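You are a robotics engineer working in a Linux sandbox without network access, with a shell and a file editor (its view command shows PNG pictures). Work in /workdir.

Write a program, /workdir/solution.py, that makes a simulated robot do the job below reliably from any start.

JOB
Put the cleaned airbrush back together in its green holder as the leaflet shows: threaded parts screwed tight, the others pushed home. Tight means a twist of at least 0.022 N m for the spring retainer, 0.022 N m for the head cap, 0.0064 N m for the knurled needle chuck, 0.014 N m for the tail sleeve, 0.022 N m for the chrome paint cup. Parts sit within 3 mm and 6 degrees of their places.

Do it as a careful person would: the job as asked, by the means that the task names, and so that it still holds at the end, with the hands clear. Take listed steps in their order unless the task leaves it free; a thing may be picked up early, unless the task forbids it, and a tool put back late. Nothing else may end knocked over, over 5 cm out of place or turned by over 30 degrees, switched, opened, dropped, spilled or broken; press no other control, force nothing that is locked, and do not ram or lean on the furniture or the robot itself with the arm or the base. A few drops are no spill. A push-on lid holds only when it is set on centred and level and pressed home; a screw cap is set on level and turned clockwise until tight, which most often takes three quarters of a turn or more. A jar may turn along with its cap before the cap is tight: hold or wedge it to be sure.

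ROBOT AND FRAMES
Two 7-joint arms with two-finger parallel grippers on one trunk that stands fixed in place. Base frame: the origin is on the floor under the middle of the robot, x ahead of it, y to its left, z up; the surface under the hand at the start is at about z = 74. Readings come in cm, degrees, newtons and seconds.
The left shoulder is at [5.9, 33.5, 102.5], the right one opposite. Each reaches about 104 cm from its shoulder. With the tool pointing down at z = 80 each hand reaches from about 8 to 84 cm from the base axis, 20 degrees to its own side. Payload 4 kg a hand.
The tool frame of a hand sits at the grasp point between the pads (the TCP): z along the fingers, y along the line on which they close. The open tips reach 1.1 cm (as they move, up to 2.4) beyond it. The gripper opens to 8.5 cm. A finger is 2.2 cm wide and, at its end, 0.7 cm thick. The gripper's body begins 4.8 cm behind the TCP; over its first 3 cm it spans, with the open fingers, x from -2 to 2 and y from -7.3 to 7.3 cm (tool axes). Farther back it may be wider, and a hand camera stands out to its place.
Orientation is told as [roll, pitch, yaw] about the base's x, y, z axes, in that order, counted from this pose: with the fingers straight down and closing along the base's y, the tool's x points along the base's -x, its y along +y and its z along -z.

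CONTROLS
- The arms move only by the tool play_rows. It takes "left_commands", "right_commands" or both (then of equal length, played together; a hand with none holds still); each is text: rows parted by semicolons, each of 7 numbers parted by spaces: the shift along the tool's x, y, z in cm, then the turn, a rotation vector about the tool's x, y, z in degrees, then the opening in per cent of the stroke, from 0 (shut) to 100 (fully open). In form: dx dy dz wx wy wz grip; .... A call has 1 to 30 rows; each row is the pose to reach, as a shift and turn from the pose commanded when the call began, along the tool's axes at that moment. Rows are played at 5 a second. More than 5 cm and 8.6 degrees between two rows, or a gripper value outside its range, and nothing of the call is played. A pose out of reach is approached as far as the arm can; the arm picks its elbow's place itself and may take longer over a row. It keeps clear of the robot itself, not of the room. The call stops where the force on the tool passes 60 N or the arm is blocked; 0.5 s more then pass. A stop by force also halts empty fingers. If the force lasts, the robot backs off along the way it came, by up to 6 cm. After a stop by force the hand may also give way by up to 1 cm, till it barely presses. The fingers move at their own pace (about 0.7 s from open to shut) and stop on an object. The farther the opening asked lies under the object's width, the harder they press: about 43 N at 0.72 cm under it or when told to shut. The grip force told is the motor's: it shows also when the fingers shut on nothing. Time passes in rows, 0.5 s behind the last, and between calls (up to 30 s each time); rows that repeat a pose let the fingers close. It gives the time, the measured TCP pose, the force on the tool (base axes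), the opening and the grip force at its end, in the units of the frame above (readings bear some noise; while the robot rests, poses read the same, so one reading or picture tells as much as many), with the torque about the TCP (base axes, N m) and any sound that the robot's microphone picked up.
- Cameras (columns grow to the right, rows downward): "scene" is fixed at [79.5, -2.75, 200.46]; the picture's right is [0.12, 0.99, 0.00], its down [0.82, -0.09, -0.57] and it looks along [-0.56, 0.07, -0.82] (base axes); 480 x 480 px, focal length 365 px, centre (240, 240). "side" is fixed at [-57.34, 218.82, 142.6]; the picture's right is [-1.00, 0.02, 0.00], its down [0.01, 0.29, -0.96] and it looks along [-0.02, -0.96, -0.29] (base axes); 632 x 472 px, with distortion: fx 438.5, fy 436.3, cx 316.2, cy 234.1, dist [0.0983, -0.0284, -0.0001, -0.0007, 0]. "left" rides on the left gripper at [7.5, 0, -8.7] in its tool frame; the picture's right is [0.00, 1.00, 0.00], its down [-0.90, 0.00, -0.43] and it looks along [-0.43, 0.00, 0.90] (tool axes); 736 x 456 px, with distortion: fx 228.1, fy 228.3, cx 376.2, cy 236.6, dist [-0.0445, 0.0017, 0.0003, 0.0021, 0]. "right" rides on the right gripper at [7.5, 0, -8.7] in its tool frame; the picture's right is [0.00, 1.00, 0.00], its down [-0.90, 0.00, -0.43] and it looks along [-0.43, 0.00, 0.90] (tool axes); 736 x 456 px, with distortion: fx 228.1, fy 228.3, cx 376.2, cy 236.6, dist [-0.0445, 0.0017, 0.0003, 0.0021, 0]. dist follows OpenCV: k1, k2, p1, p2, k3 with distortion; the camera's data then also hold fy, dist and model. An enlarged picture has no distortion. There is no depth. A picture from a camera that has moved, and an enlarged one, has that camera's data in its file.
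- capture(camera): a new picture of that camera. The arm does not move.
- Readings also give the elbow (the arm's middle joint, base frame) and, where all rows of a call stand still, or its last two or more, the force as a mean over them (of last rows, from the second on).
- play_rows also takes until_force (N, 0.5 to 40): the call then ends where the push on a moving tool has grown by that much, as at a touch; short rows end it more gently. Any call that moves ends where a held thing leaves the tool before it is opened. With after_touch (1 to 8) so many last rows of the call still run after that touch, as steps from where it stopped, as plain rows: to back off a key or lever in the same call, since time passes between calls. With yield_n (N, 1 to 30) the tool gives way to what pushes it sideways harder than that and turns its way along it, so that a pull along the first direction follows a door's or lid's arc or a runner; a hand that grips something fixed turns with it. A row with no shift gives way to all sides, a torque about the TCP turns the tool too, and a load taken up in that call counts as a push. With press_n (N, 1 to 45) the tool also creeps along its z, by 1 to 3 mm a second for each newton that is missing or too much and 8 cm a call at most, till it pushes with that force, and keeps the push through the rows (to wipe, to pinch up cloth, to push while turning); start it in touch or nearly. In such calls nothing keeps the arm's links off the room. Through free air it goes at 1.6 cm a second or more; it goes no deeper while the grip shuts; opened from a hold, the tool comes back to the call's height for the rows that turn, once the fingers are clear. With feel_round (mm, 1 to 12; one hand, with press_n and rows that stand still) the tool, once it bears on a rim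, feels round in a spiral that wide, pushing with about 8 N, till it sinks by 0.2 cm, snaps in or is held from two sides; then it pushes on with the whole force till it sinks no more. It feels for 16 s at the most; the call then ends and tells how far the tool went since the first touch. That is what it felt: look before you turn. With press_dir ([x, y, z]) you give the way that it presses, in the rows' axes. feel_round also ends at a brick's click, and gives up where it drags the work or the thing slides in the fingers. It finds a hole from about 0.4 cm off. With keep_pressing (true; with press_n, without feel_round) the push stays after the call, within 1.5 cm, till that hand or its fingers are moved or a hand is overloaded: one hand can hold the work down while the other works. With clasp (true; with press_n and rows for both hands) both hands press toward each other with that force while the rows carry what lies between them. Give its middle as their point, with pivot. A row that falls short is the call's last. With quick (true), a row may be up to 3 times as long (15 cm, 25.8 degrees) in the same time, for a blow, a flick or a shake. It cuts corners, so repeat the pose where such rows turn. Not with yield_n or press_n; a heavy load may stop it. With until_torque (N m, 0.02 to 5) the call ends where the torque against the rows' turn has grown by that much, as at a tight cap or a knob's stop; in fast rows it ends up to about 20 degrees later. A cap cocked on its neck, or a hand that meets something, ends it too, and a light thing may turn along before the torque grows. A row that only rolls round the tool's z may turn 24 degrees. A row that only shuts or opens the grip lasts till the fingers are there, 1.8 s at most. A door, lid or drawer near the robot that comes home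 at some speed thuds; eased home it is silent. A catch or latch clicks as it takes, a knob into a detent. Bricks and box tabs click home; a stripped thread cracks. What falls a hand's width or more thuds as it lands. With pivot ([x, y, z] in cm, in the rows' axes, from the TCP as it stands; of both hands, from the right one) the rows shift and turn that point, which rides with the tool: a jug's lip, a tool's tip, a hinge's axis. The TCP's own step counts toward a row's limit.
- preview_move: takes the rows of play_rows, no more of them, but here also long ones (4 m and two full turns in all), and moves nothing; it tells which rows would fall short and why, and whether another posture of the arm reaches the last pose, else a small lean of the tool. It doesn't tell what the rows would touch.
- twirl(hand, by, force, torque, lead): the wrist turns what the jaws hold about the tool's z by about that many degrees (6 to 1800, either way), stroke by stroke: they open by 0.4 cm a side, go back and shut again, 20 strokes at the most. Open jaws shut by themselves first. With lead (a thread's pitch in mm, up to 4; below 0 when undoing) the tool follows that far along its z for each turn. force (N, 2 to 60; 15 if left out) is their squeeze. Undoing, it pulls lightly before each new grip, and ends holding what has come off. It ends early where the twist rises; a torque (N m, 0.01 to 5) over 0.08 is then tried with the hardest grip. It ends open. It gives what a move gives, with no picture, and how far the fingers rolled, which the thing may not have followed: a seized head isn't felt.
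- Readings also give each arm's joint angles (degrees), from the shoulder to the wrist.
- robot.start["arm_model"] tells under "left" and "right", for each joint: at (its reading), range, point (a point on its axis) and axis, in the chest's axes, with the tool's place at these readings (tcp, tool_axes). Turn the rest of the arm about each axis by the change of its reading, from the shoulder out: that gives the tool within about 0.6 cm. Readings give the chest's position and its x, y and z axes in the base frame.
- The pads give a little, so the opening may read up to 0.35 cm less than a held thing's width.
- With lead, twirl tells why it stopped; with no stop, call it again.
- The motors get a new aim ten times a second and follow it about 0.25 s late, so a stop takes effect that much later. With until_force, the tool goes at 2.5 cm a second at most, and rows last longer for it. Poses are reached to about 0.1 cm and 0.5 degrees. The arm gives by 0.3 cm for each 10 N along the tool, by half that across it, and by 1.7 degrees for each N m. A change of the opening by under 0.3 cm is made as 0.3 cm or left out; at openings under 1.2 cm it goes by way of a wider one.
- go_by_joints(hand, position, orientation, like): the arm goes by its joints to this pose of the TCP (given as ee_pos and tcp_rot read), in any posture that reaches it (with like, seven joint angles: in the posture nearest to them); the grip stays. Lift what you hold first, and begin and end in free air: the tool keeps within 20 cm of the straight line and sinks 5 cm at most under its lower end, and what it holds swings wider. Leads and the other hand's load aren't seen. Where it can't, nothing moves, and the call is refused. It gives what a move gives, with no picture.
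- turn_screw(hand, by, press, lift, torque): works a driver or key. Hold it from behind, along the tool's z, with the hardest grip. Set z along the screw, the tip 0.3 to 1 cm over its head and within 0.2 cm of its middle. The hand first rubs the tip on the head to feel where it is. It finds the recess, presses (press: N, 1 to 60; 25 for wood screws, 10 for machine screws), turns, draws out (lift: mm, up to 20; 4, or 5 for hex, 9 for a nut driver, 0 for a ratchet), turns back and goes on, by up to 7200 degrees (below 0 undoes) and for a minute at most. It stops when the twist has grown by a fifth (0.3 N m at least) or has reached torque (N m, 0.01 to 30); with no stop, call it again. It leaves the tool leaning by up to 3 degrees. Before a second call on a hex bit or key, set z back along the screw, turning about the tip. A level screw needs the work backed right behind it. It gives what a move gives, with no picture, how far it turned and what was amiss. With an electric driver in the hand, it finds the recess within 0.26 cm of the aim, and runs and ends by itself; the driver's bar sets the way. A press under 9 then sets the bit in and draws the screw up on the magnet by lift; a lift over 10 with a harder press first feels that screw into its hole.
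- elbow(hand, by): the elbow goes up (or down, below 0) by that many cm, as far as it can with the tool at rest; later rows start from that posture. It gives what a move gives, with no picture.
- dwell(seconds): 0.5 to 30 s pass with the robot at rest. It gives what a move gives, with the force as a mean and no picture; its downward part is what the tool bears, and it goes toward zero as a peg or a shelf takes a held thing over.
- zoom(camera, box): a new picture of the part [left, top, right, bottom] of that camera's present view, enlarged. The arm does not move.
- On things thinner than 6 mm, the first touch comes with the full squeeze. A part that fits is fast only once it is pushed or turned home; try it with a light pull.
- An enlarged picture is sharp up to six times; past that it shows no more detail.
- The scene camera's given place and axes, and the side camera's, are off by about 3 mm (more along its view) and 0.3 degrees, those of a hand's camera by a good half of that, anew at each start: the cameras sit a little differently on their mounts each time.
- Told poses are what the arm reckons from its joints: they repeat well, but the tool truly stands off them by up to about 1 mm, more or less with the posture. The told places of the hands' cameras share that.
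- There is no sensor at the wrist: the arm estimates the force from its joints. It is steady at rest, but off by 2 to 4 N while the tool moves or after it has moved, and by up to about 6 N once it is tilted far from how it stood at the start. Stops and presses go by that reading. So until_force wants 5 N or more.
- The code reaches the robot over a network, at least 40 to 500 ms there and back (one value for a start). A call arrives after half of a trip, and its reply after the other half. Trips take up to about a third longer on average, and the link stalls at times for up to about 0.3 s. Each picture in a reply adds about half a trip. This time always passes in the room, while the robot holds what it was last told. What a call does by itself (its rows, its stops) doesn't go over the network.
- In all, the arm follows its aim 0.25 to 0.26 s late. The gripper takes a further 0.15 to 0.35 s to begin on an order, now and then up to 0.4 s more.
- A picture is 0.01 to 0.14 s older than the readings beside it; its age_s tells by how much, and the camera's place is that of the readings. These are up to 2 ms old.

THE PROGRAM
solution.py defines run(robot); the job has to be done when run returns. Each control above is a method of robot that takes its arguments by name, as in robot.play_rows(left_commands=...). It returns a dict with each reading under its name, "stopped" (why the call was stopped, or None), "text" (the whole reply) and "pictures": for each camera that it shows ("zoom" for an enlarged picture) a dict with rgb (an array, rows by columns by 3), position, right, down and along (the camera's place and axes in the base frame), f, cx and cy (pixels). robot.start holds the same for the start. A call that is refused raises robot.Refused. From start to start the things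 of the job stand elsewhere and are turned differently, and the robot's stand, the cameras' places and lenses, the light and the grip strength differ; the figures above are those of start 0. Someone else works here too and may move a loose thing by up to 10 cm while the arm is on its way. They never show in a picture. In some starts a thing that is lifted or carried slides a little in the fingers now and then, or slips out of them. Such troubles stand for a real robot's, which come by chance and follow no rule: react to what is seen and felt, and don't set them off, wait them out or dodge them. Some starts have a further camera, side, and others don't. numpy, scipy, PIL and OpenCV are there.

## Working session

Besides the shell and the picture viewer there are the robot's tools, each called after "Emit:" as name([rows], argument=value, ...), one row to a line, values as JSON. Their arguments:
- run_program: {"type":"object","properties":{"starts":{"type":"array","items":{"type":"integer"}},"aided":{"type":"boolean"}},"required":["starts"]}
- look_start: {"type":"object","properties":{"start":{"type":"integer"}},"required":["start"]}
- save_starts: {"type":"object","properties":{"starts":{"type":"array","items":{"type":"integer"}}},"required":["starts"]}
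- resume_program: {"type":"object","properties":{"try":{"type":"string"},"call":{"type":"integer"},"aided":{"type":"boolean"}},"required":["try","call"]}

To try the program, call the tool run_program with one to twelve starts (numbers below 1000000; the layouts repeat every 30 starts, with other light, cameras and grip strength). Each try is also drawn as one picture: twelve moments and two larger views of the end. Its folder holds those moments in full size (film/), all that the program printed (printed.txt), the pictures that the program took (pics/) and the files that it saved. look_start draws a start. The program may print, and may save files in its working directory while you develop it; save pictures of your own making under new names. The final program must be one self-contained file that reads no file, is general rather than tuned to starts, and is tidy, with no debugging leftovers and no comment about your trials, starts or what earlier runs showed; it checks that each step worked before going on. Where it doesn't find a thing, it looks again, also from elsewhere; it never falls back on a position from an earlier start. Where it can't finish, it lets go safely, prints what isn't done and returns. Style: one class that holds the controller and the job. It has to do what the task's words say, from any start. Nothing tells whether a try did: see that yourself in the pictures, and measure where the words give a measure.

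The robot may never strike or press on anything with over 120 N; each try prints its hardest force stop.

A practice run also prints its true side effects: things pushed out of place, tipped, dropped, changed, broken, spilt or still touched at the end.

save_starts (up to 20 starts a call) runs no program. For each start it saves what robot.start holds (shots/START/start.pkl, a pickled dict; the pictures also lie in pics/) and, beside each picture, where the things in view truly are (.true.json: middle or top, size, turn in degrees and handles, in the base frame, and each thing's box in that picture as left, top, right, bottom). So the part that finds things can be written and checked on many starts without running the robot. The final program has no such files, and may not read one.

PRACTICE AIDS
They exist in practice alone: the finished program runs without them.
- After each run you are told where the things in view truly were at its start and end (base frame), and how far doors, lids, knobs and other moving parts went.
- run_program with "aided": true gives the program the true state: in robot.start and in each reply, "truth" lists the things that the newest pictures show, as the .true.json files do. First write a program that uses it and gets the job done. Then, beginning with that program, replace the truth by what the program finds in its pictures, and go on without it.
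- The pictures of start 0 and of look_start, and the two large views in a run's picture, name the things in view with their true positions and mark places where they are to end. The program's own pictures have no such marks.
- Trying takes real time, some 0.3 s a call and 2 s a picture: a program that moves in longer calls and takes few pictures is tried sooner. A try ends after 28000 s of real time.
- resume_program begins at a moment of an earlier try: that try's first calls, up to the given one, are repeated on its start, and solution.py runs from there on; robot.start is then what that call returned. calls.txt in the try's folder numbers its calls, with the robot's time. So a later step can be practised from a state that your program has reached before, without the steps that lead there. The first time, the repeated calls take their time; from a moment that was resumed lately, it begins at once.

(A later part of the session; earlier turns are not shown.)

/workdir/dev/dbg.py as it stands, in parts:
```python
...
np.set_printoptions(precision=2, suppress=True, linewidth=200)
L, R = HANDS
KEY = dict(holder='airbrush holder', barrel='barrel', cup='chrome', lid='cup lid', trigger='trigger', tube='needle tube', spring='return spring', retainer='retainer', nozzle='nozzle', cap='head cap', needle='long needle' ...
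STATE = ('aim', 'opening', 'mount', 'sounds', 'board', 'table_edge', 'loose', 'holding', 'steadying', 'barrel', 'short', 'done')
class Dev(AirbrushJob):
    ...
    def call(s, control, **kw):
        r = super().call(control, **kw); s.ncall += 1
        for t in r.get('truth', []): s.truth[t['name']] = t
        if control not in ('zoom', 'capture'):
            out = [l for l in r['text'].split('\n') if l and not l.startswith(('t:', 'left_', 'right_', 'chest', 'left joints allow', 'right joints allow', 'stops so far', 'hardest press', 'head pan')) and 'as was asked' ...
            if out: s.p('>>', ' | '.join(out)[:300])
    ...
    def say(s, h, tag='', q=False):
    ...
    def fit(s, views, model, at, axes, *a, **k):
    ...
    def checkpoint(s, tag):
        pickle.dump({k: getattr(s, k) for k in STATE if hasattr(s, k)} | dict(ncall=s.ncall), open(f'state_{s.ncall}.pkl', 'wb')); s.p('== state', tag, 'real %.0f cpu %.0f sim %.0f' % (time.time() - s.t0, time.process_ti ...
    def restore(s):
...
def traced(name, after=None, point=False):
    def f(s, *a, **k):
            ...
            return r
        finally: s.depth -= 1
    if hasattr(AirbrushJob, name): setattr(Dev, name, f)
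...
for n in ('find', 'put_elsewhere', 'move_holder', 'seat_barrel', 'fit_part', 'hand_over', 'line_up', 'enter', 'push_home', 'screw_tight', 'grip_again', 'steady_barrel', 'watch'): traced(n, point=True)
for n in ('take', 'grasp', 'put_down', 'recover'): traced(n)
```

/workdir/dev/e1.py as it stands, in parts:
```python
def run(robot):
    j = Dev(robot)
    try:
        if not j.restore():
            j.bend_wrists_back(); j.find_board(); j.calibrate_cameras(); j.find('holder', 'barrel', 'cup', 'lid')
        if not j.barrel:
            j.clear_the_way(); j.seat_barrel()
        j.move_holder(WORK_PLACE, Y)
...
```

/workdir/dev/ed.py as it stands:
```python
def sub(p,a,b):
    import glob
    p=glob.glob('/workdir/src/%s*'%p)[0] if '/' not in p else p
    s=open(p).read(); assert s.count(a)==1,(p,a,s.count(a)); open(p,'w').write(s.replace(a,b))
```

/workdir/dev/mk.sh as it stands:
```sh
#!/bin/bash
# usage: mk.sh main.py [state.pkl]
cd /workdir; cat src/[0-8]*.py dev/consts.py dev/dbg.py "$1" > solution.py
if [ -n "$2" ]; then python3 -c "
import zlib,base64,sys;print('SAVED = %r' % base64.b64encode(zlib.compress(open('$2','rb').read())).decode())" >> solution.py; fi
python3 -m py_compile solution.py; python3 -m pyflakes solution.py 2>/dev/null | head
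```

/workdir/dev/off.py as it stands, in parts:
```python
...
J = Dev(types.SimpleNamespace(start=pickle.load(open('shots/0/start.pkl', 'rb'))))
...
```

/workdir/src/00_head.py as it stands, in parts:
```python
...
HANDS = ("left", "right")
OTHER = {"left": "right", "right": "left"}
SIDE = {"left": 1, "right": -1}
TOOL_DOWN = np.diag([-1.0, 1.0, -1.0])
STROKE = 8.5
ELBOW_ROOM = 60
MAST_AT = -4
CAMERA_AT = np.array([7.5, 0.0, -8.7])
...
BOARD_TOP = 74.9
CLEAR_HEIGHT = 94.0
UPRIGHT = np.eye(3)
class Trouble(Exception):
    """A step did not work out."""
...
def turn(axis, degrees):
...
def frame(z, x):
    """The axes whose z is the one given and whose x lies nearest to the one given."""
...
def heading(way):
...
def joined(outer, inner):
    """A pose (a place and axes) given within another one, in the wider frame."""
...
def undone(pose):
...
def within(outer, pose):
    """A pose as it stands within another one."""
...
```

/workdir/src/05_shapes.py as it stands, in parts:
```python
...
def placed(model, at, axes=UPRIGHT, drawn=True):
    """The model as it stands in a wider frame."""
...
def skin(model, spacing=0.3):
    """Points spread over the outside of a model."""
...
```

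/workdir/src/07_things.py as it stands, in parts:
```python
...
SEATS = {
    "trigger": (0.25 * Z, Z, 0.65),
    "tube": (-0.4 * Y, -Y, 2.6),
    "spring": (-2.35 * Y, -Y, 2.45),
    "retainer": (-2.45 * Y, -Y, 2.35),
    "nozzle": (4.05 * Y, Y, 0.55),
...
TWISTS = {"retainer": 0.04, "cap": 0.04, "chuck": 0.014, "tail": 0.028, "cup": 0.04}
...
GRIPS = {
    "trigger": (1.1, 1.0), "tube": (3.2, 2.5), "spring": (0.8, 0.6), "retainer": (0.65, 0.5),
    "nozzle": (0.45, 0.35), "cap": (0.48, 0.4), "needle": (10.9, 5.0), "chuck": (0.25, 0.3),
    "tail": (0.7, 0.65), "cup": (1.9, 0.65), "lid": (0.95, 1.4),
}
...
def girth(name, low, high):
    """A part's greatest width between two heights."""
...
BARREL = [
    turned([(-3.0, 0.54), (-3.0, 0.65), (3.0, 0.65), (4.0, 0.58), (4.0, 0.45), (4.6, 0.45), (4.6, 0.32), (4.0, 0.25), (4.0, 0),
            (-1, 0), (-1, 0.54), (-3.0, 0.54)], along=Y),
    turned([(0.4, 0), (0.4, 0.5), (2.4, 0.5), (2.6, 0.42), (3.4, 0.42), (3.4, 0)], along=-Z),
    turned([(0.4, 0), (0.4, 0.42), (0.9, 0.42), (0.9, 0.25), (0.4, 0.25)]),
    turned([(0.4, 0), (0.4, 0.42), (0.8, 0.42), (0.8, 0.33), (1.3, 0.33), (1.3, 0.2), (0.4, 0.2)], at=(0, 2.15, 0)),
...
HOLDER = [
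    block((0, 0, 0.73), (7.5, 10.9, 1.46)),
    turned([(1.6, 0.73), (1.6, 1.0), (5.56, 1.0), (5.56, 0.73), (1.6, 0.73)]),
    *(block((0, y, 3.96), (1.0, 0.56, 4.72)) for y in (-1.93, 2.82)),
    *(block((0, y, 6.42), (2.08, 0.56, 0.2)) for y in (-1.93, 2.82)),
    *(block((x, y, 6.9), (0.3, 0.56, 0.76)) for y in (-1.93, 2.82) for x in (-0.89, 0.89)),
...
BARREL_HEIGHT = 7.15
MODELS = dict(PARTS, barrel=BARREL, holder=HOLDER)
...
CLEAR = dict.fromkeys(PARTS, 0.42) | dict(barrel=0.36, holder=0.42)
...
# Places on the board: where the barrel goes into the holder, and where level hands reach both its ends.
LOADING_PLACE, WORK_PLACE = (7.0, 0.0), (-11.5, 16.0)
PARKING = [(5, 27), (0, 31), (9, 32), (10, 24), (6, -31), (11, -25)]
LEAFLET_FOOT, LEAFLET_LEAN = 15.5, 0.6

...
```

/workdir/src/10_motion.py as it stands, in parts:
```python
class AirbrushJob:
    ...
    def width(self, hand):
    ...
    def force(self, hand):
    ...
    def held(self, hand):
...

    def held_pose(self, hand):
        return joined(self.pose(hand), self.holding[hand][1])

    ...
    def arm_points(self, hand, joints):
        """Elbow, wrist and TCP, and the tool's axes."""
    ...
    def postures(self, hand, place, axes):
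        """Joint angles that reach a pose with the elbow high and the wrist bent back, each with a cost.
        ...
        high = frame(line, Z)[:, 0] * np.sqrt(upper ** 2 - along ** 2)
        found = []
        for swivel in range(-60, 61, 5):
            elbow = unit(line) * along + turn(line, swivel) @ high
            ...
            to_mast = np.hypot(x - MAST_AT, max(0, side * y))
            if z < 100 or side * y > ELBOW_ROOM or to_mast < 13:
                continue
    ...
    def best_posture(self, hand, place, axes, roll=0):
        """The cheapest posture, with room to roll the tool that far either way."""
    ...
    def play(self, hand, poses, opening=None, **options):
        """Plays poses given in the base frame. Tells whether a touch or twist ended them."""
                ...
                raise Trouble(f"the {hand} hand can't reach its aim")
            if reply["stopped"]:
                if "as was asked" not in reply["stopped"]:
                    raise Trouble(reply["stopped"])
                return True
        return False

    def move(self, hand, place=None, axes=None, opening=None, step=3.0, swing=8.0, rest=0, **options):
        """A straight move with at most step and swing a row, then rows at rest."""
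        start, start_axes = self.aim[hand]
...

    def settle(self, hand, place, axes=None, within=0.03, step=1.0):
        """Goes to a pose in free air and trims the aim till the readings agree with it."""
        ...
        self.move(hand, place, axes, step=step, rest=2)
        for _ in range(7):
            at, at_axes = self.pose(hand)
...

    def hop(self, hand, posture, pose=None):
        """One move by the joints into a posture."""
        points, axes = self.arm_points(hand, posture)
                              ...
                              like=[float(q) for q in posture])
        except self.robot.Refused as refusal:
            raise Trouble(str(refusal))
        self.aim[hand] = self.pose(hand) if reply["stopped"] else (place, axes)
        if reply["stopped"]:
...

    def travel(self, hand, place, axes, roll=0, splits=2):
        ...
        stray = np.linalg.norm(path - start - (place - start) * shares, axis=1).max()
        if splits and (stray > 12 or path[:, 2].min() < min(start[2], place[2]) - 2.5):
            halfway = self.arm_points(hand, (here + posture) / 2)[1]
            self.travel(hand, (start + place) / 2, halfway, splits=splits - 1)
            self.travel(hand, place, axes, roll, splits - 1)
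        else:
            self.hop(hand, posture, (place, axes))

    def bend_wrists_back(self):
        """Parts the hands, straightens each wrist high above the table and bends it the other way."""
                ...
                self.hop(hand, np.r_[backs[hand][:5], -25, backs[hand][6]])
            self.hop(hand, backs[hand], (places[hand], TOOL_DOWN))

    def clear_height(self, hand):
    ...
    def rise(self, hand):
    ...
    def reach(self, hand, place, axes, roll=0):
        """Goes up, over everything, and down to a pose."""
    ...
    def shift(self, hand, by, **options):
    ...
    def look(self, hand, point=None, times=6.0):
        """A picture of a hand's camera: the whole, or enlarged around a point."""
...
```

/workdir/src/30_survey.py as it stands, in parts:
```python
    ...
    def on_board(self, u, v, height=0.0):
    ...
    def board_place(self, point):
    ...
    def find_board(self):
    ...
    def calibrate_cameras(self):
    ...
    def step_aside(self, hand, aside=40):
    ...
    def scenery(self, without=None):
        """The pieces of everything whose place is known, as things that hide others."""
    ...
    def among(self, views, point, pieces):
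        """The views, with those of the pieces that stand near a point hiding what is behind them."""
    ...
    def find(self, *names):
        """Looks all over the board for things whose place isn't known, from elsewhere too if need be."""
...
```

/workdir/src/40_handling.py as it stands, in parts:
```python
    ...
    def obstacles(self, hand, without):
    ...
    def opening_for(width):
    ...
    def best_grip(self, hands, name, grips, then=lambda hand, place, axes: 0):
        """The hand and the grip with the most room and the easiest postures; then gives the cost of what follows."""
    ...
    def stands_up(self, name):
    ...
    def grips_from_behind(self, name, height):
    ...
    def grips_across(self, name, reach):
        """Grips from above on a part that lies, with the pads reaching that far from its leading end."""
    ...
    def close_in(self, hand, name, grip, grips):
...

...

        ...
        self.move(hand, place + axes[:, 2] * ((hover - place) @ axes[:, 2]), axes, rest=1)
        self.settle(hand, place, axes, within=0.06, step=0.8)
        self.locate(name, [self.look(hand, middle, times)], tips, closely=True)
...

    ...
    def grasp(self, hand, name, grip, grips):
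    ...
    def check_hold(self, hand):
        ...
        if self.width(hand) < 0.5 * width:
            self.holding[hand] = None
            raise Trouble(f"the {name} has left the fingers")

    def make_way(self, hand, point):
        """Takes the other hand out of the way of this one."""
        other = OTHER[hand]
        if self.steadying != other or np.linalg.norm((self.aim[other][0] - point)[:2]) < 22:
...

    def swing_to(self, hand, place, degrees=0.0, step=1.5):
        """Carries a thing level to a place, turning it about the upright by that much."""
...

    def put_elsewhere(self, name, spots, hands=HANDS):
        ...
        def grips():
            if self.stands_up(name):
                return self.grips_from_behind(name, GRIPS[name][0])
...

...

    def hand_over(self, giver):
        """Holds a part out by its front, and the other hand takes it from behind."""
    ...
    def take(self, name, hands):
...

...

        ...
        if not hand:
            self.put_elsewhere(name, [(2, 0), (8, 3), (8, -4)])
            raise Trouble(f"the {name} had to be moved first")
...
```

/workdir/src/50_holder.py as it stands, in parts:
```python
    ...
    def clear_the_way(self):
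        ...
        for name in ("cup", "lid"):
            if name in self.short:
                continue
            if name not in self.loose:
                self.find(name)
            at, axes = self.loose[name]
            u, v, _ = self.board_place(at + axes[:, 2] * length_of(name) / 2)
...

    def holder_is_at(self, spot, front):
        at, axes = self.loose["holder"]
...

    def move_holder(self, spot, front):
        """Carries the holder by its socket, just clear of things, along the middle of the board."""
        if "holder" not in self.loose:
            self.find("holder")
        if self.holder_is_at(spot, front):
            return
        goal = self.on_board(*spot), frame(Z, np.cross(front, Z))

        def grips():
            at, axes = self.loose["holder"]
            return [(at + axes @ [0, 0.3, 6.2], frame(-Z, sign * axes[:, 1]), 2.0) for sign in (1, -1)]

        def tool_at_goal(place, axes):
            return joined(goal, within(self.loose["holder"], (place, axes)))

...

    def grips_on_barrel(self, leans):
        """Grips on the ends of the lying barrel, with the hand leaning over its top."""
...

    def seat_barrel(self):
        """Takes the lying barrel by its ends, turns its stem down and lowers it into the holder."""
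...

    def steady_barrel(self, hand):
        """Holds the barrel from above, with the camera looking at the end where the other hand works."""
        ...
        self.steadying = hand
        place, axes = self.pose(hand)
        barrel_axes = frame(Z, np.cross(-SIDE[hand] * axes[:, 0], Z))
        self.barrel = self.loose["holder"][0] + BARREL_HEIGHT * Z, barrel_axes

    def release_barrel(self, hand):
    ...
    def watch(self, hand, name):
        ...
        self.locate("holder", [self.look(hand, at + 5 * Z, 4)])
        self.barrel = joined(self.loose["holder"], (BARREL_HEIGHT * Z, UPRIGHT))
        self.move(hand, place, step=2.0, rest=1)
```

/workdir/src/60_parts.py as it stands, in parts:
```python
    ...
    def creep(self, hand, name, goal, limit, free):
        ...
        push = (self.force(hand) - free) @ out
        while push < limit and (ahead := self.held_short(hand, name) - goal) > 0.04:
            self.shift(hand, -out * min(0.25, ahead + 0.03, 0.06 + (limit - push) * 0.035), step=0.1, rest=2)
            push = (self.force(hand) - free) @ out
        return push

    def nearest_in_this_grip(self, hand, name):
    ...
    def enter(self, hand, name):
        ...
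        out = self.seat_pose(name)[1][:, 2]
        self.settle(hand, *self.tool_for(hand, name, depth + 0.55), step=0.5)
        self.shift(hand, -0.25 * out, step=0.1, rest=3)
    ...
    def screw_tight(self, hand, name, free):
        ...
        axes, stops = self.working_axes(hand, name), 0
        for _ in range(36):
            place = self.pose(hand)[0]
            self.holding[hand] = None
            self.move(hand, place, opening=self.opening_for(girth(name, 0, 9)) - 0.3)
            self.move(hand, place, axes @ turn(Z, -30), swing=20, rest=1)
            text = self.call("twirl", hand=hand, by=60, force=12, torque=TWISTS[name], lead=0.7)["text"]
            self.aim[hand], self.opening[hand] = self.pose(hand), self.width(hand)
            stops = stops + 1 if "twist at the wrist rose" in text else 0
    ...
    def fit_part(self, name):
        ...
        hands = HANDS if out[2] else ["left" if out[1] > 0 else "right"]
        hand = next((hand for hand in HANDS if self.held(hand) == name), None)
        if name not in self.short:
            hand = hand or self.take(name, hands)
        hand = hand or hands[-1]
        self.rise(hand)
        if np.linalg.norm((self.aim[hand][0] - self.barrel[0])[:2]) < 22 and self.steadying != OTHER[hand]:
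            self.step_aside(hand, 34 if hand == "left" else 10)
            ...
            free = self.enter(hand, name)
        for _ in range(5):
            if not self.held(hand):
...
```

View /workdir/v/a.png

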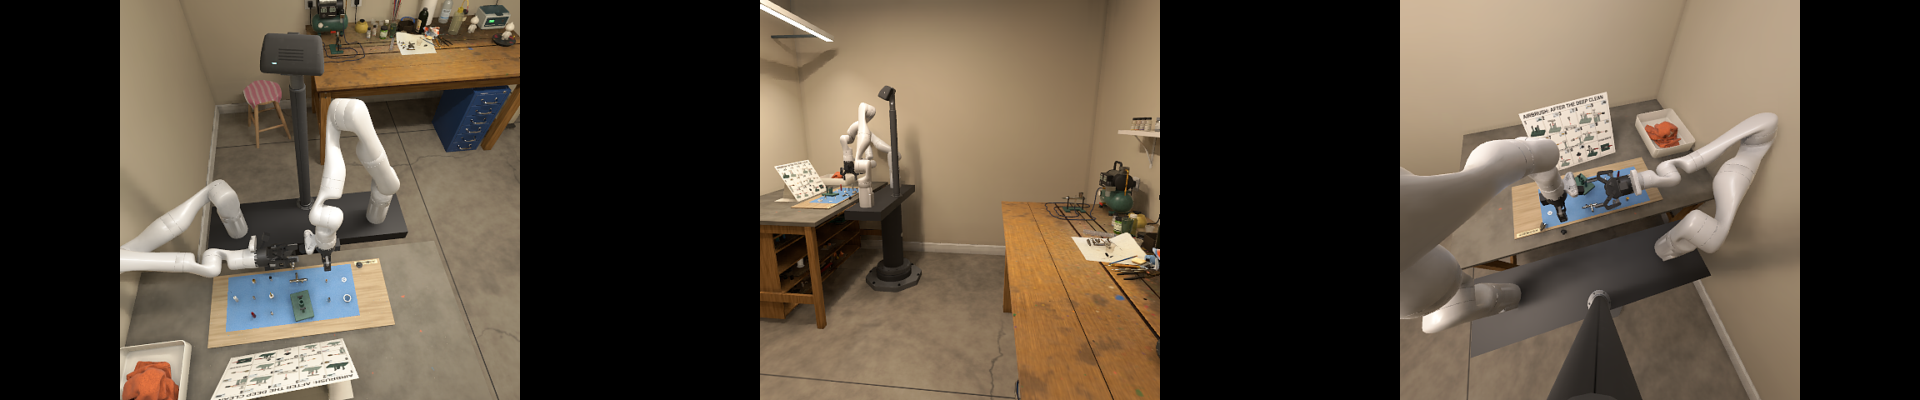

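```bash
cd /workdir; python3 - <<'E'
exec(open('dev/ed.py').read())
import re,glob
for p in glob.glob('src/*.py'):
    s=open(p).read(); s=re.sub(r', swing=(20|15)\b','',s); open(p,'w').write(s)
sub('00_','ELBOW_ROOM = 60','ELBOW_ROOM = 56')
sub('10_','''        found = []
        for swivel''','''        middle = self.board[0][1] if self.board else 0
        found = []
        for swivel''')
sub('10_','side * y > ELBOW_ROOM','side * (y - middle) > ELBOW_ROOM')
sub('10_','''        """A straight move with at most step and swing a row, then rows at rest."""''','''        """A straight move with at most step and swing a row, then rows at rest. Faster turns would walk the elbow outward."""''')
sub('10_','def settle(self, hand, place, axes=None, within=0.03, step=1.0)','def settle(self, hand, place, axes=None, within=0.05, step=1.0)')
sub('10_','for _ in range(7):','for _ in range(5):')
sub('10_','''        if splits and (stray > 12 or path[:, 2].min() < min(start[2], place[2]) - 2.5):
            halfway = self.arm_points(hand, (here + posture) / 2)[1]
            self.travel(hand, (start + place) / 2, halfway, splits=splits - 1)
            self.travel(hand, place, axes, roll, splits - 1)
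        else:
            self.hop(hand, posture, (place, axes))
''','''        halfway = (start + place) / 2, self.arm_points(hand, (here + posture) / 2)[1]
        splits *= self.best_posture(hand, *halfway)[1] is not None
        if not splits or (stray < 12 and path[:, 2].min() > min(start[2], place[2]) - 2.5):
            if self.hop(hand, posture, (place, axes)):
                return
        if splits:
            self.travel(hand, *halfway, splits=splits - 1)
            self.travel(hand, place, axes, roll, splits - 1)
        else:
            self.move(hand, place, axes)
''')
sub('10_','''        """One move by the joints into a posture."""''','''        """One move by the joints into a posture. Tells whether the robot found a way."""''')
sub('10_','''        except self.robot.Refused as refusal:
            raise Trouble(str(refusal))
''','''        except self.robot.Refused:
            return False
''')
sub('10_','''        if reply["stopped"]:
            raise Trouble(reply["stopped"])

    def travel''','''        if reply["stopped"]:
            raise Trouble(reply["stopped"])
        return True

    def travel''')
sub('10_','''            self.hop(hand, backs[hand], (places[hand], TOOL_DOWN))
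''','''            if not self.hop(hand, backs[hand], (places[hand], TOOL_DOWN)):
                raise Trouble(f"the {hand} wrist can't be bent back")
''')
sub('40_','self.settle(hand, place, axes, within=0.06, step=0.8)','self.settle(hand, place, axes, within=0.1, step=0.8)')
s=open('src/40_handling.py').read()
a=s.index('    def swing_to('); b=s.index('    def hand_over(')
s=s[:a]+'''    def swing_to(self, hand, place, degrees=0.0):
        """Carries a thing level to a place, turning it about the upright by that much."""
        start, axes = self.aim[hand]
        count = int(max(np.linalg.norm(place - start) / 1.2, abs(degrees) / 6)) + 1
        shares = np.arange(1, count + 1) / count
        self.play(hand, [(start + (place - start) * share, turn(Z, degrees * share) @ axes) for share in shares])
        self.check_hold(hand)

    def moved_to(self, name, pose, spot, degrees=0.0):
        """A thing's pose once it is turned that far about the upright and rests with its middle at a spot of the board."""
        axes = turn(Z, degrees) @ pose[1]
        points = skin(MODELS[name]) @ axes.T
        middle = (points.min(axis=0) + points.max(axis=0)) / 2
        return self.on_board(*spot) - [*middle[:2], points[:, 2].min()], axes

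    def free_spots(self, name, spots):
        others = self.board_place(skin(self.scenery(name)))[:, :2]
        return [spot for spot in spots if np.linalg.norm(others - spot, axis=1).min() > 4.5]

    def carry(self, name, grips, spots, degrees=lambda axes: 0.0):
        """Moves a thing to the first of these spots that one hand reaches; degrees gives its turn from its axes."""
        for spot in spots:
            def then(hand, place, axes):
                pose = self.loose[name]
                end = joined(self.moved_to(name, pose, spot, degrees(pose[1])), within(pose, (place, axes)))
                return self.best_posture(hand, *end)[0] + abs(heading(end[1][:, 0]) - heading(axes[:, 0])) / 60

            hand, grip = self.best_grip([hand for hand in HANDS if not self.held(hand)], name, grips(), then)
            if hand:
                break
        else:
            raise Trouble(f"no hand can move the {name}")
        self.step_aside(OTHER[hand])
        self.grasp(hand, name, grip, grips)
        self.put_down(hand, spot, degrees(self.held_pose(hand)[1]))

    def put_down(self, hand, spot, degrees=0.0):
        """Takes what a hand holds across the board and then along it, just clear of things, and sets it down."""
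        name, (start, axes), pose = self.held(hand), self.aim[hand], self.held_pose(hand)
        goal = self.moved_to(name, pose, spot, degrees)
        end, end_axes = joined(goal, undone(self.holding[hand][1]))
        turning = heading(end_axes[:, 0]) - heading(axes[:, 0]) if degrees else 0
        corner = self.on_board(self.board_place(end)[0], self.board_place(start)[1])[:2]
        path = np.r_[np.linspace(start[:2], corner, 20), np.linspace(corner, end[:2], 20)]
        others = skin(self.scenery(name))
        near = spatial.distance.cdist(others[:, :2], path).min(axis=1) < np.where(name == "holder", 4.3, 5.5)
        near |= np.linalg.norm(others[:, :2] - corner, axis=1) < 7.2
        height = max(start[2], end[2] + others[near, 2].max(initial=BOARD_TOP) - BOARD_TOP + 1.0)
        self.lift(hand, height - start[2])
        self.swing_to(hand, np.r_[corner, height])
        self.swing_to(hand, np.r_[corner, height], turning)
        self.swing_to(hand, np.r_[end[:2], height])
        self.move(hand, end + 0.6 * Z, step=0.6, rest=1)
        self.move(hand, end - 0.3 * Z, step=0.1, until_force=7)
        self.loose[name] = np.r_[self.held_pose(hand)[0][:2], goal[0][2]], goal[1]
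        self.let_go(hand, 7 if name == "holder" else 4)

    def put_elsewhere(self, name, spots):
        def grips():
            if self.stands_up(name):
                return self.grips_from_behind(name, GRIPS[name][0])
            return self.grips_across(name, 3.6 if name == "cup" else GRIPS[name][1])

        self.carry(name, grips, self.free_spots(name, spots))

'''+s[b:]
open('src/40_handling.py','w').write(s)

s=open('src/50_holder.py').read()
a=s.index('    def holder_is_at('); b=s.index('    def grips_on_barrel(')
s=s[:a]+'''    def move_holder(self, spot, front):
        """Carries the holder by its socket to a spot of the board, till it stands there with its front that way."""
        def degrees(axes):
            return (heading(front) - heading(axes[:, 1]) + 180) % 360 - 180

        def grips():
            at, axes = self.loose["holder"]
            return [(at + axes @ [0, 0.3, 6.2], frame(-Z, sign * axes[:, 1]), 2.0) for sign in (1, -1)]

        at, axes = self.loose["holder"]
        if np.linalg.norm(at - self.on_board(*spot)) > 1.0 or abs(degrees(axes)) > 2.5:
            self.carry("holder", grips, [spot], degrees)

'''+s[b:]
a=s.index('    def seat_barrel('); b=s.index('    def steady_barrel(')
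s=s[:a]+'''    def barrel_seat(self, above=0.0):
        return joined(self.loose["holder"], ((BARREL_HEIGHT + above) * Z, UPRIGHT))

    def take_barrel(self):
        """Turns the holder to suit the nearer hand, which then takes the lying barrel by its ends."""
        at, axes = self.loose["barrel"]
        hand = "left" if at[1] > 0 else "right"
        self.move_holder(LOADING_PLACE, -X * SIDE[hand] * np.sign(axes[2, 0]))

        def grips():
            return self.grips_on_barrel([40, 35, 30, 25])

        def then(hand, place, axes):
            end = joined(self.barrel_seat(), within(self.loose["barrel"], (place, axes)))
            room = self.room(self.obstacles(hand, "barrel"), *end, 7.6)
            return self.best_posture(hand, *end)[0] + 20 * (1 + end[1][2, 2]) + (np.inf if room < 0.2 else 0)

        grip = self.best_grip([hand], "barrel", grips(), then)[1]
        if not grip:
            self.carry("barrel", lambda: self.grips_on_barrel([0]), [BARREL_PLACE], lambda axes: -heading(axes[:, 2]))
            raise Trouble("the barrel had to be turned first")
        self.step_aside(OTHER[hand], 24)
        self.grasp(hand, "barrel", grip, grips)
        self.lift(hand, 2.0)
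        return hand

    def seat_barrel(self):
        """Turns the barrel's stem down and lowers it into the holder's socket."""
        hand = self.hand_with("barrel") or self.take_barrel()

        def tool(above):
            return joined(self.barrel_seat(above), undone(self.holding[hand][1]))

        def views(hiding):
            at = self.barrel_seat()[0]
            seen = [self.look(hand, at + Z, 2.5), self.look(OTHER[hand], at, 5)]
            return [dict(view, hiding=view["hiding"] + hiding) for view in seen]

        self.step_aside(OTHER[hand], 24)
        self.reach(hand, *tool(7))
        self.move(hand, *tool(4), step=0.8, rest=2)
        self.check_hold(hand)
        seen, carried = views([]), placed(BARREL, *self.held_pose(hand), False)
        self.locate("holder", self.among(seen, self.barrel_seat()[0], carried))
        holder = placed(HOLDER, *self.loose["holder"])
        seen = [self.agreeing(view, holder, carried) for view in seen]
        self.measure_held(hand, self.among(seen, self.barrel_seat()[0], holder), [0.9 * X, 0.9 * Z], [20 * Y])
        self.settle(hand, *tool(2.2), step=0.5)
        self.shift(hand, -0.2 * Z, step=0.1, rest=1)
        self.shift(hand, -2.3 * Z, step=0.1, until_force=6)
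        if self.held_pose(hand)[0][2] > self.barrel_seat(0.6)[0][2]:
            raise Trouble("the barrel doesn't go into the holder")
        self.let_go(hand, 4)
        at, axes = self.barrel_seat()
        seen = [self.agreeing(view, holder, placed(BARREL, at, axes, False)) for view in views([])]
        found, found_axes, score = self.fit(self.among(seen, at, holder), BARREL, at, axes, 0.5 * axes.T, 6 * axes.T[:2])
        if score < 0.7 * CLEAR["barrel"] or found[2] > at[2] + 0.35:
            raise Trouble("the barrel doesn't sit in the holder")
        self.barrel = found, found_axes

'''+s[b:]
s=s.replace('''        def views(hiding):
            at = self.barrel_seat()[0]
            seen = [self.look(hand, at + Z, 2.5), self.look(OTHER[hand], at, 5)]
            return [dict(view, hiding=view["hiding"] + hiding) for view in seen]
''','''        def views():
            at = self.barrel_seat()[0]
            return [self.look(hand, at + Z, 2.5), self.look(OTHER[hand], at, 5)]
''').replace('views([])','views()')
s=s.replace('''        self.barrel = joined(self.loose["holder"], (BARREL_HEIGHT * Z, UPRIGHT))''','''        self.barrel = self.barrel_seat()''')
s=s.replace('''        barrel_axes = frame(Z, np.cross(-SIDE[hand] * axes[:, 0], Z))
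        self.barrel = self.loose["holder"][0] + BARREL_HEIGHT * Z, barrel_axes
''','''        self.barrel = self.barrel_seat()[0], frame(Z, np.cross(-SIDE[hand] * axes[:, 0], Z))
''').replace('''        place, axes = self.pose(hand)
        self.barrel =''','''        axes = self.pose(hand)[1]
        self.barrel =''')
s=s.replace('''            if name in self.short:
                continue
            if name not in self.loose:
                self.find(name)
''','''            if name not in self.loose:
                continue
''')
open('src/50_holder.py','w').write(s)
sub('07_','LOADING_PLACE, WORK_PLACE = (7.0, 0.0), (-11.5, 16.0)\n','''# There the holder stands a little askew, which keeps the right wrist off the stands.
LOADING_PLACE, WORK_PLACE, WORK_SKEW = (7.0, 0.0), (-11.5, 16.0), -4.5
BARREL_PLACE = (-8.5, 0.0)
''')
sub('10_','''    def held_pose(self''','''    def hand_with(self, name):
        return next((hand for hand in HANDS if self.held(hand) == name), None)

    def held_pose(self''')
sub('40_','''        if name not in self.loose:
            self.find(name)
        if self.stands_up''','''        if self.stands_up''')
sub('60_','''        while push < limit and (ahead := self.held_short(hand, name) - goal) > 0.04:
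            self.shift(hand, -out * min(0.25, ahead + 0.03, 0.06 + (limit - push) * 0.035), step=0.1, rest=2)
            push = (self.force(hand) - free) @ out
        return push
''','''        sliding = True
        while push < limit and (ahead := self.held_short(hand, name) - goal) > 0.04:
            if sliding and push < 2 and 0.5 < ahead < SEATS[name][2] - goal - 0.3:
                sliding = not self.shift(hand, -out * (ahead - 0.15), step=0.08, until_force=5)
            self.shift(hand, -out * min(0.25 if sliding else 0.15, ahead + 0.03, 0.06 + (limit - push) * 0.035), step=0.1, rest=2)
            push = (self.force(hand) - free) @ out
            if "leant on" in self.now["text"]:
                raise Trouble(f"the {hand} arm touches something")
        return push
''')
sub('60_','''        for _ in range(36):
            place = self.pose(hand)[0]
            self.holding[hand] = None
            self.move(hand, place, opening=self.opening_for(girth(name, 0, 9)) - 0.3)
            self.move(hand, place, axes @ turn(Z, -30), rest=1)
            text = self.call("twirl", hand=hand, by=60, force=12, torque=TWISTS[name], lead=0.7)["text"]
''','''        self.holding[hand] = None
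        self.move(hand, self.pose(hand)[0], opening=self.width(hand) + 0.8)
        for _ in range(28):
            self.move(hand, axes=axes @ turn(Z, -40))
            text = self.call("twirl", hand=hand, by=80, force=12, torque=TWISTS[name], lead=0.7)["text"]
''')
sub('60_','''self.settle(hand, *self.tool_for(hand, name, depth + 0.55), step=0.5)''','''self.settle(hand, *self.tool_for(hand, name, depth + 0.55), within=0.035, step=0.5)''')
sub('60_','''        hand = next((hand for hand in HANDS if self.held(hand) == name), None)
        if name not in self.short:
            hand = hand or self.take(name, hands)
        hand = hand or hands[-1]
''','''        hand = self.hand_with(name) or (hands[-1] if name in self.short else self.take(name, hands))
''')
sub('60_','(self.aim[hand][0] - self.barrel[0])[:2]','(self.aim[hand][0] - self.barrel_seat()[0])[:2]')
open('src/70_job.py','w').write('''
    # ------------------------------------------------------------------- the job

    def get_ready(self):
        self.bend_wrists_back()
        self.find_board()
        self.calibrate_cameras()

    def set_up(self):
        """Finds what is missing, puts the barrel into the holder and brings that to where the hands work."""
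        missing = [name for name in MODELS if name not in self.loose and name not in self.short and not self.hand_with(name)
                   and not (name == "barrel" and self.barrel)]
        if missing:
            self.find(*missing)
        self.clear_the_way()
        if not self.barrel:
            self.seat_barrel()
        self.move_holder(WORK_PLACE, turn(Z, WORK_SKEW) @ self.board[1][:, 1])

    def back_off(self, hand, keep):
        """Draws a hand back from its work. It keeps what it carries if that is asked and it is still there."""
        name = self.held(hand)
        if name and self.width(hand) < 0.5 * self.holding[hand][2]:
            self.holding[hand] = name = None
        if name in self.short or name == "holder" or (not name and self.width(hand) < 0.05):
            self.let_go(hand, 0)
        if self.aim[hand][0][2] < CLEAR_HEIGHT - 4:
            z = self.aim[hand][1][:, 2]
            self.shift(hand, 5 * (Z if name == "barrel" else -z), step=0.5)
        self.rise(hand)
        if self.held(hand) and not keep:
            spots = self.free_spots(name, [BARREL_PLACE] if name == "barrel" else SPARE_PLACES)
            self.step_aside(OTHER[hand])
            self.reach(hand, self.on_board(*(spots + SPARE_PLACES)[0], 19), TOOL_DOWN)
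            self.put_down(hand, (spots + SPARE_PLACES)[0])
            del self.loose[name]

    def recover(self, keep):
        for hand in HANDS:
            if self.steadying != hand:
                try:
                    self.back_off(hand, keep)
                except Trouble as trouble:
                    print(f"While backing off: {trouble}.")

    def attempt(self, *steps):
        """Takes these steps; after a trouble it backs off and begins them again, every third time with empty hands."""
        for count in range(1, ATTEMPTS + 1):
            try:
                for step in steps:
                    step()
                return
            except Trouble as trouble:
                print(f"Trouble: {trouble}.")
                self.recover(keep=count % 3 > 0 and count < ATTEMPTS)
        raise Trouble("no attempts are left")

    def work(self):
        try:
            if not self.board:
                self.attempt(self.get_ready)
            for name in SEATS:
                if name not in self.done:
                    self.attempt(self.set_up, lambda: self.fit_part(name))
                    self.done.append(name)
            print("The airbrush is together in its holder.")
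        except Trouble:
            left = ["barrel"] * (not self.barrel) + [name for name in SEATS if name not in self.done]
            print(f"Not fitted: {', '.join(left)}.")
        for hand in HANDS:
            self.release_barrel(hand)
        self.recover(keep=False)
''')
sub('07_','LEAFLET_FOOT,','SPARE_PLACES = [(2, 0), (8, 3), (8, -4), (-4, 0)]\nLEAFLET_FOOT,')
sub('40_','[(2, 0), (8, 3), (8, -4)]','SPARE_PLACES')
sub('00_','STROKE = 8.5\n','STROKE = 8.5\nATTEMPTS = 9\n')
open('dev/e1.py','w').write('''def run(robot):
    j = Dev(robot); j.restore()
    try: j.work()
    except BaseException:
        j.p(traceback.format_exc()); print(traceback.format_exc()[-400:])
    j.checkpoint('end')
''')
sub('/workdir/dev/dbg.py',"""        finally: s.depth -= 1""","""        except Trouble as t:
            if not hasattr(t, 'told'):
                t.told = 1; s.p('TROUBLE', t, [f.name for f in traceback.extract_tb(t.__traceback__) if f.name != 'f'][-4:])
                for h in HANDS: s.say(h, '', 1)
            raise
        finally: s.depth -= 1""")
sub('/workdir/dev/dbg.py',"('take', 'grasp', 'put_down', 'recover')","('take', 'grasp', 'put_down', 'recover', 'set_up', 'get_ready')")
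sub('/workdir/dev/dbg.py',"'fingers rolled: 60.0'","'fingers rolled: 80.0'")
sub('/workdir/dev/dbg.py',"s.p('== state', tag, 'real %.0f cpu %.0f sim %.0f' % (time.time() - s.t0, time.process_time(), s.now['t']))","s.p('== state', tag, 'real %.0f cpu %.0f sim %.0f' % (time.time() - s.t0, time.process_time(), s.now['t']), s.now['left_elbow'], s.now['right_elbow'])")
sub('/workdir/dev/dbg.py',"        r = super().call(control, **kw); s.ncall += 1\n","""        if time.time() - s.t0 > LIMIT: raise SystemError('time is up')
        try: r = super().call(control, **kw)
        except s.robot.Refused as e: s.p('REFUSED', control, e, kw if control == 'go_by_joints' else ''); raise
        finally: s.ncall += 1
""")
sub('/workdir/dev/dbg.py',"L, R = HANDS\n","L, R = HANDS; LIMIT = 1e9\n")
E
cat > dev/x.py <<'E'
exec(open('/workdir/dev/off.py').read())
def bp(h,p,a,roll=0): return min([c for c,q in J.postures(h,p,a) if abs(q[6])+roll<172],default=np.inf)
for bx in (40,45,57):
  for by in (-11.5,0,8.5):
   for yaw in (-3,3):
    J.board=(np.array([bx,by,74.9]),turn(Z,yaw)); A=turn(Z,yaw+WORK_SKEW); H=J.on_board(*WORK_PLACE); f=A[:,1]; B=H+7.15*Z
    r=[bp('right',B-f*d+dz*Z,frame(f,Z),45) for d,dz in ((6,0),(19,0),(12,12),(23,17))]+[bp('left',B+f*d+dz*Z,frame(-f,Z),45) for d,dz in ((6,0),(10,0),(14,12))]
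    r+=[bp(h,B+2*Z+dz*Z,frame(-Z,-SIDE[h]*f),35) for h in HANDS for dz in (0,12)]+[bp(h,J.on_board(0,40*SIDE[h],31),TOOL_DOWN) for h in HANDS]
    r+=[bp(h,B+SIDE[h]*f*14+dz*Z,frame(-SIDE[h]*f,Z)) for h in HANDS for dz in (3,12)]
    print(bx,by,yaw,np.round(r,1))
E
python3 dev/x.py; dev/mk.sh dev/e1.py
```

```text
40 -11.5 -3 [3.  2.5 inf inf 0.7 1.  2.1 1.2 1.7 2.  2.6 1.5 1.5 1.6 2.1 3.6 inf]
40 -11.5 3 [2.4 1.6 inf 3.3 1.6 1.6 3.4 1.3 1.7 1.9 2.2 1.6 1.4 2.5 3.4 2.7 inf]
40 0 -3 [2.6 3.4 inf inf 0.2 0.4 1.1 2.  1.8 inf inf 1.5 1.6 1.2 1.1 4.1 inf]
40 0 3 [2.1 2.4 inf inf 0.7 0.9 1.7 2.1 1.9 inf inf 1.6 1.5 1.6 1.7 3.1 inf]
40 8.5 -3 [1.6 3.4 4.4 inf 0.2 0.6 1.8 3.  2.4 inf inf 1.4 1.7 1.5 1.8 3.4 inf]
40 8.5 3 [1.2 2.4 3.6 inf 0.1 0.4 1.3 3.3 2.6 inf inf 1.5 1.5 1.  1.3 2.6 4. ]
45 -11.5 -3 [1.8 1.5 inf 3.3 0.2 0.6 1.4 0.7 1.5 1.2 1.8 1.4 1.4 1.3 1.4 2.4 inf]
45 -11.5 3 [1.4 0.8 2.9 2.  0.8 0.9 2.4 0.7 1.7 1.4 1.9 1.5 1.4 1.8 2.4 1.6 2.8]
45 0 -3 [1.5 2.2 3.9 inf 0.1 0.5 1.6 1.1 1.4 2.  3.1 1.4 1.5 1.4 1.6 2.6 inf]
45 0 3 [1.1 1.4 3.  3.5 0.3 0.4 1.4 1.3 1.5 1.9 2.5 1.5 1.4 1.1 1.4 1.8 3.1]
45 8.5 -3 [0.8 2.1 2.6 inf 0.2 0.7 1.8 1.8 1.5 4.4 inf 1.4 1.5 1.4 1.8 2.  3.1]
45 8.5 3 [0.5 1.3 2.1 3.6 0.  0.3 1.2 2.1 1.7 2.8 3.8 1.4 1.4 1.1 1.2 1.4 2.3]
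57 -11.5 -3 [0.1 0.1 0.7 0.6 0.2 0.5 1.6 0.6 1.  0.7 1.  1.5 1.5 1.8 1.6 0.3 0.7]
57 -11.5 3 [0.1 0.  0.3 0.2 0.1 0.5 1.  0.6 1.  0.7 1.  1.4 1.7 1.2 1.  0.1 0.3]
57 0 -3 [0.1 0.2 0.6 1.2 0.3 0.6 1.8 0.6 1.  0.8 1.2 1.5 1.4 1.8 1.8 0.3 0.7]
57 0 3 [0.1 0.1 0.3 0.4 0.1 0.3 0.9 0.6 1.  0.8 1.1 1.4 1.5 0.9 0.9 0.1 0.3]
57 8.5 -3 [0.1 0.2 0.2 1.1 0.7 1.2 2.1 0.5 1.  inf inf 1.6 1.4 1.9 2.1 0.1 0.4]
57 8.5 3 [0.  0.1 0.1 0.4 0.3 0.5 1.3 0.5 1.  0.9 inf 1.4 1.5 1.2 1.3 0.1 0.1]
```

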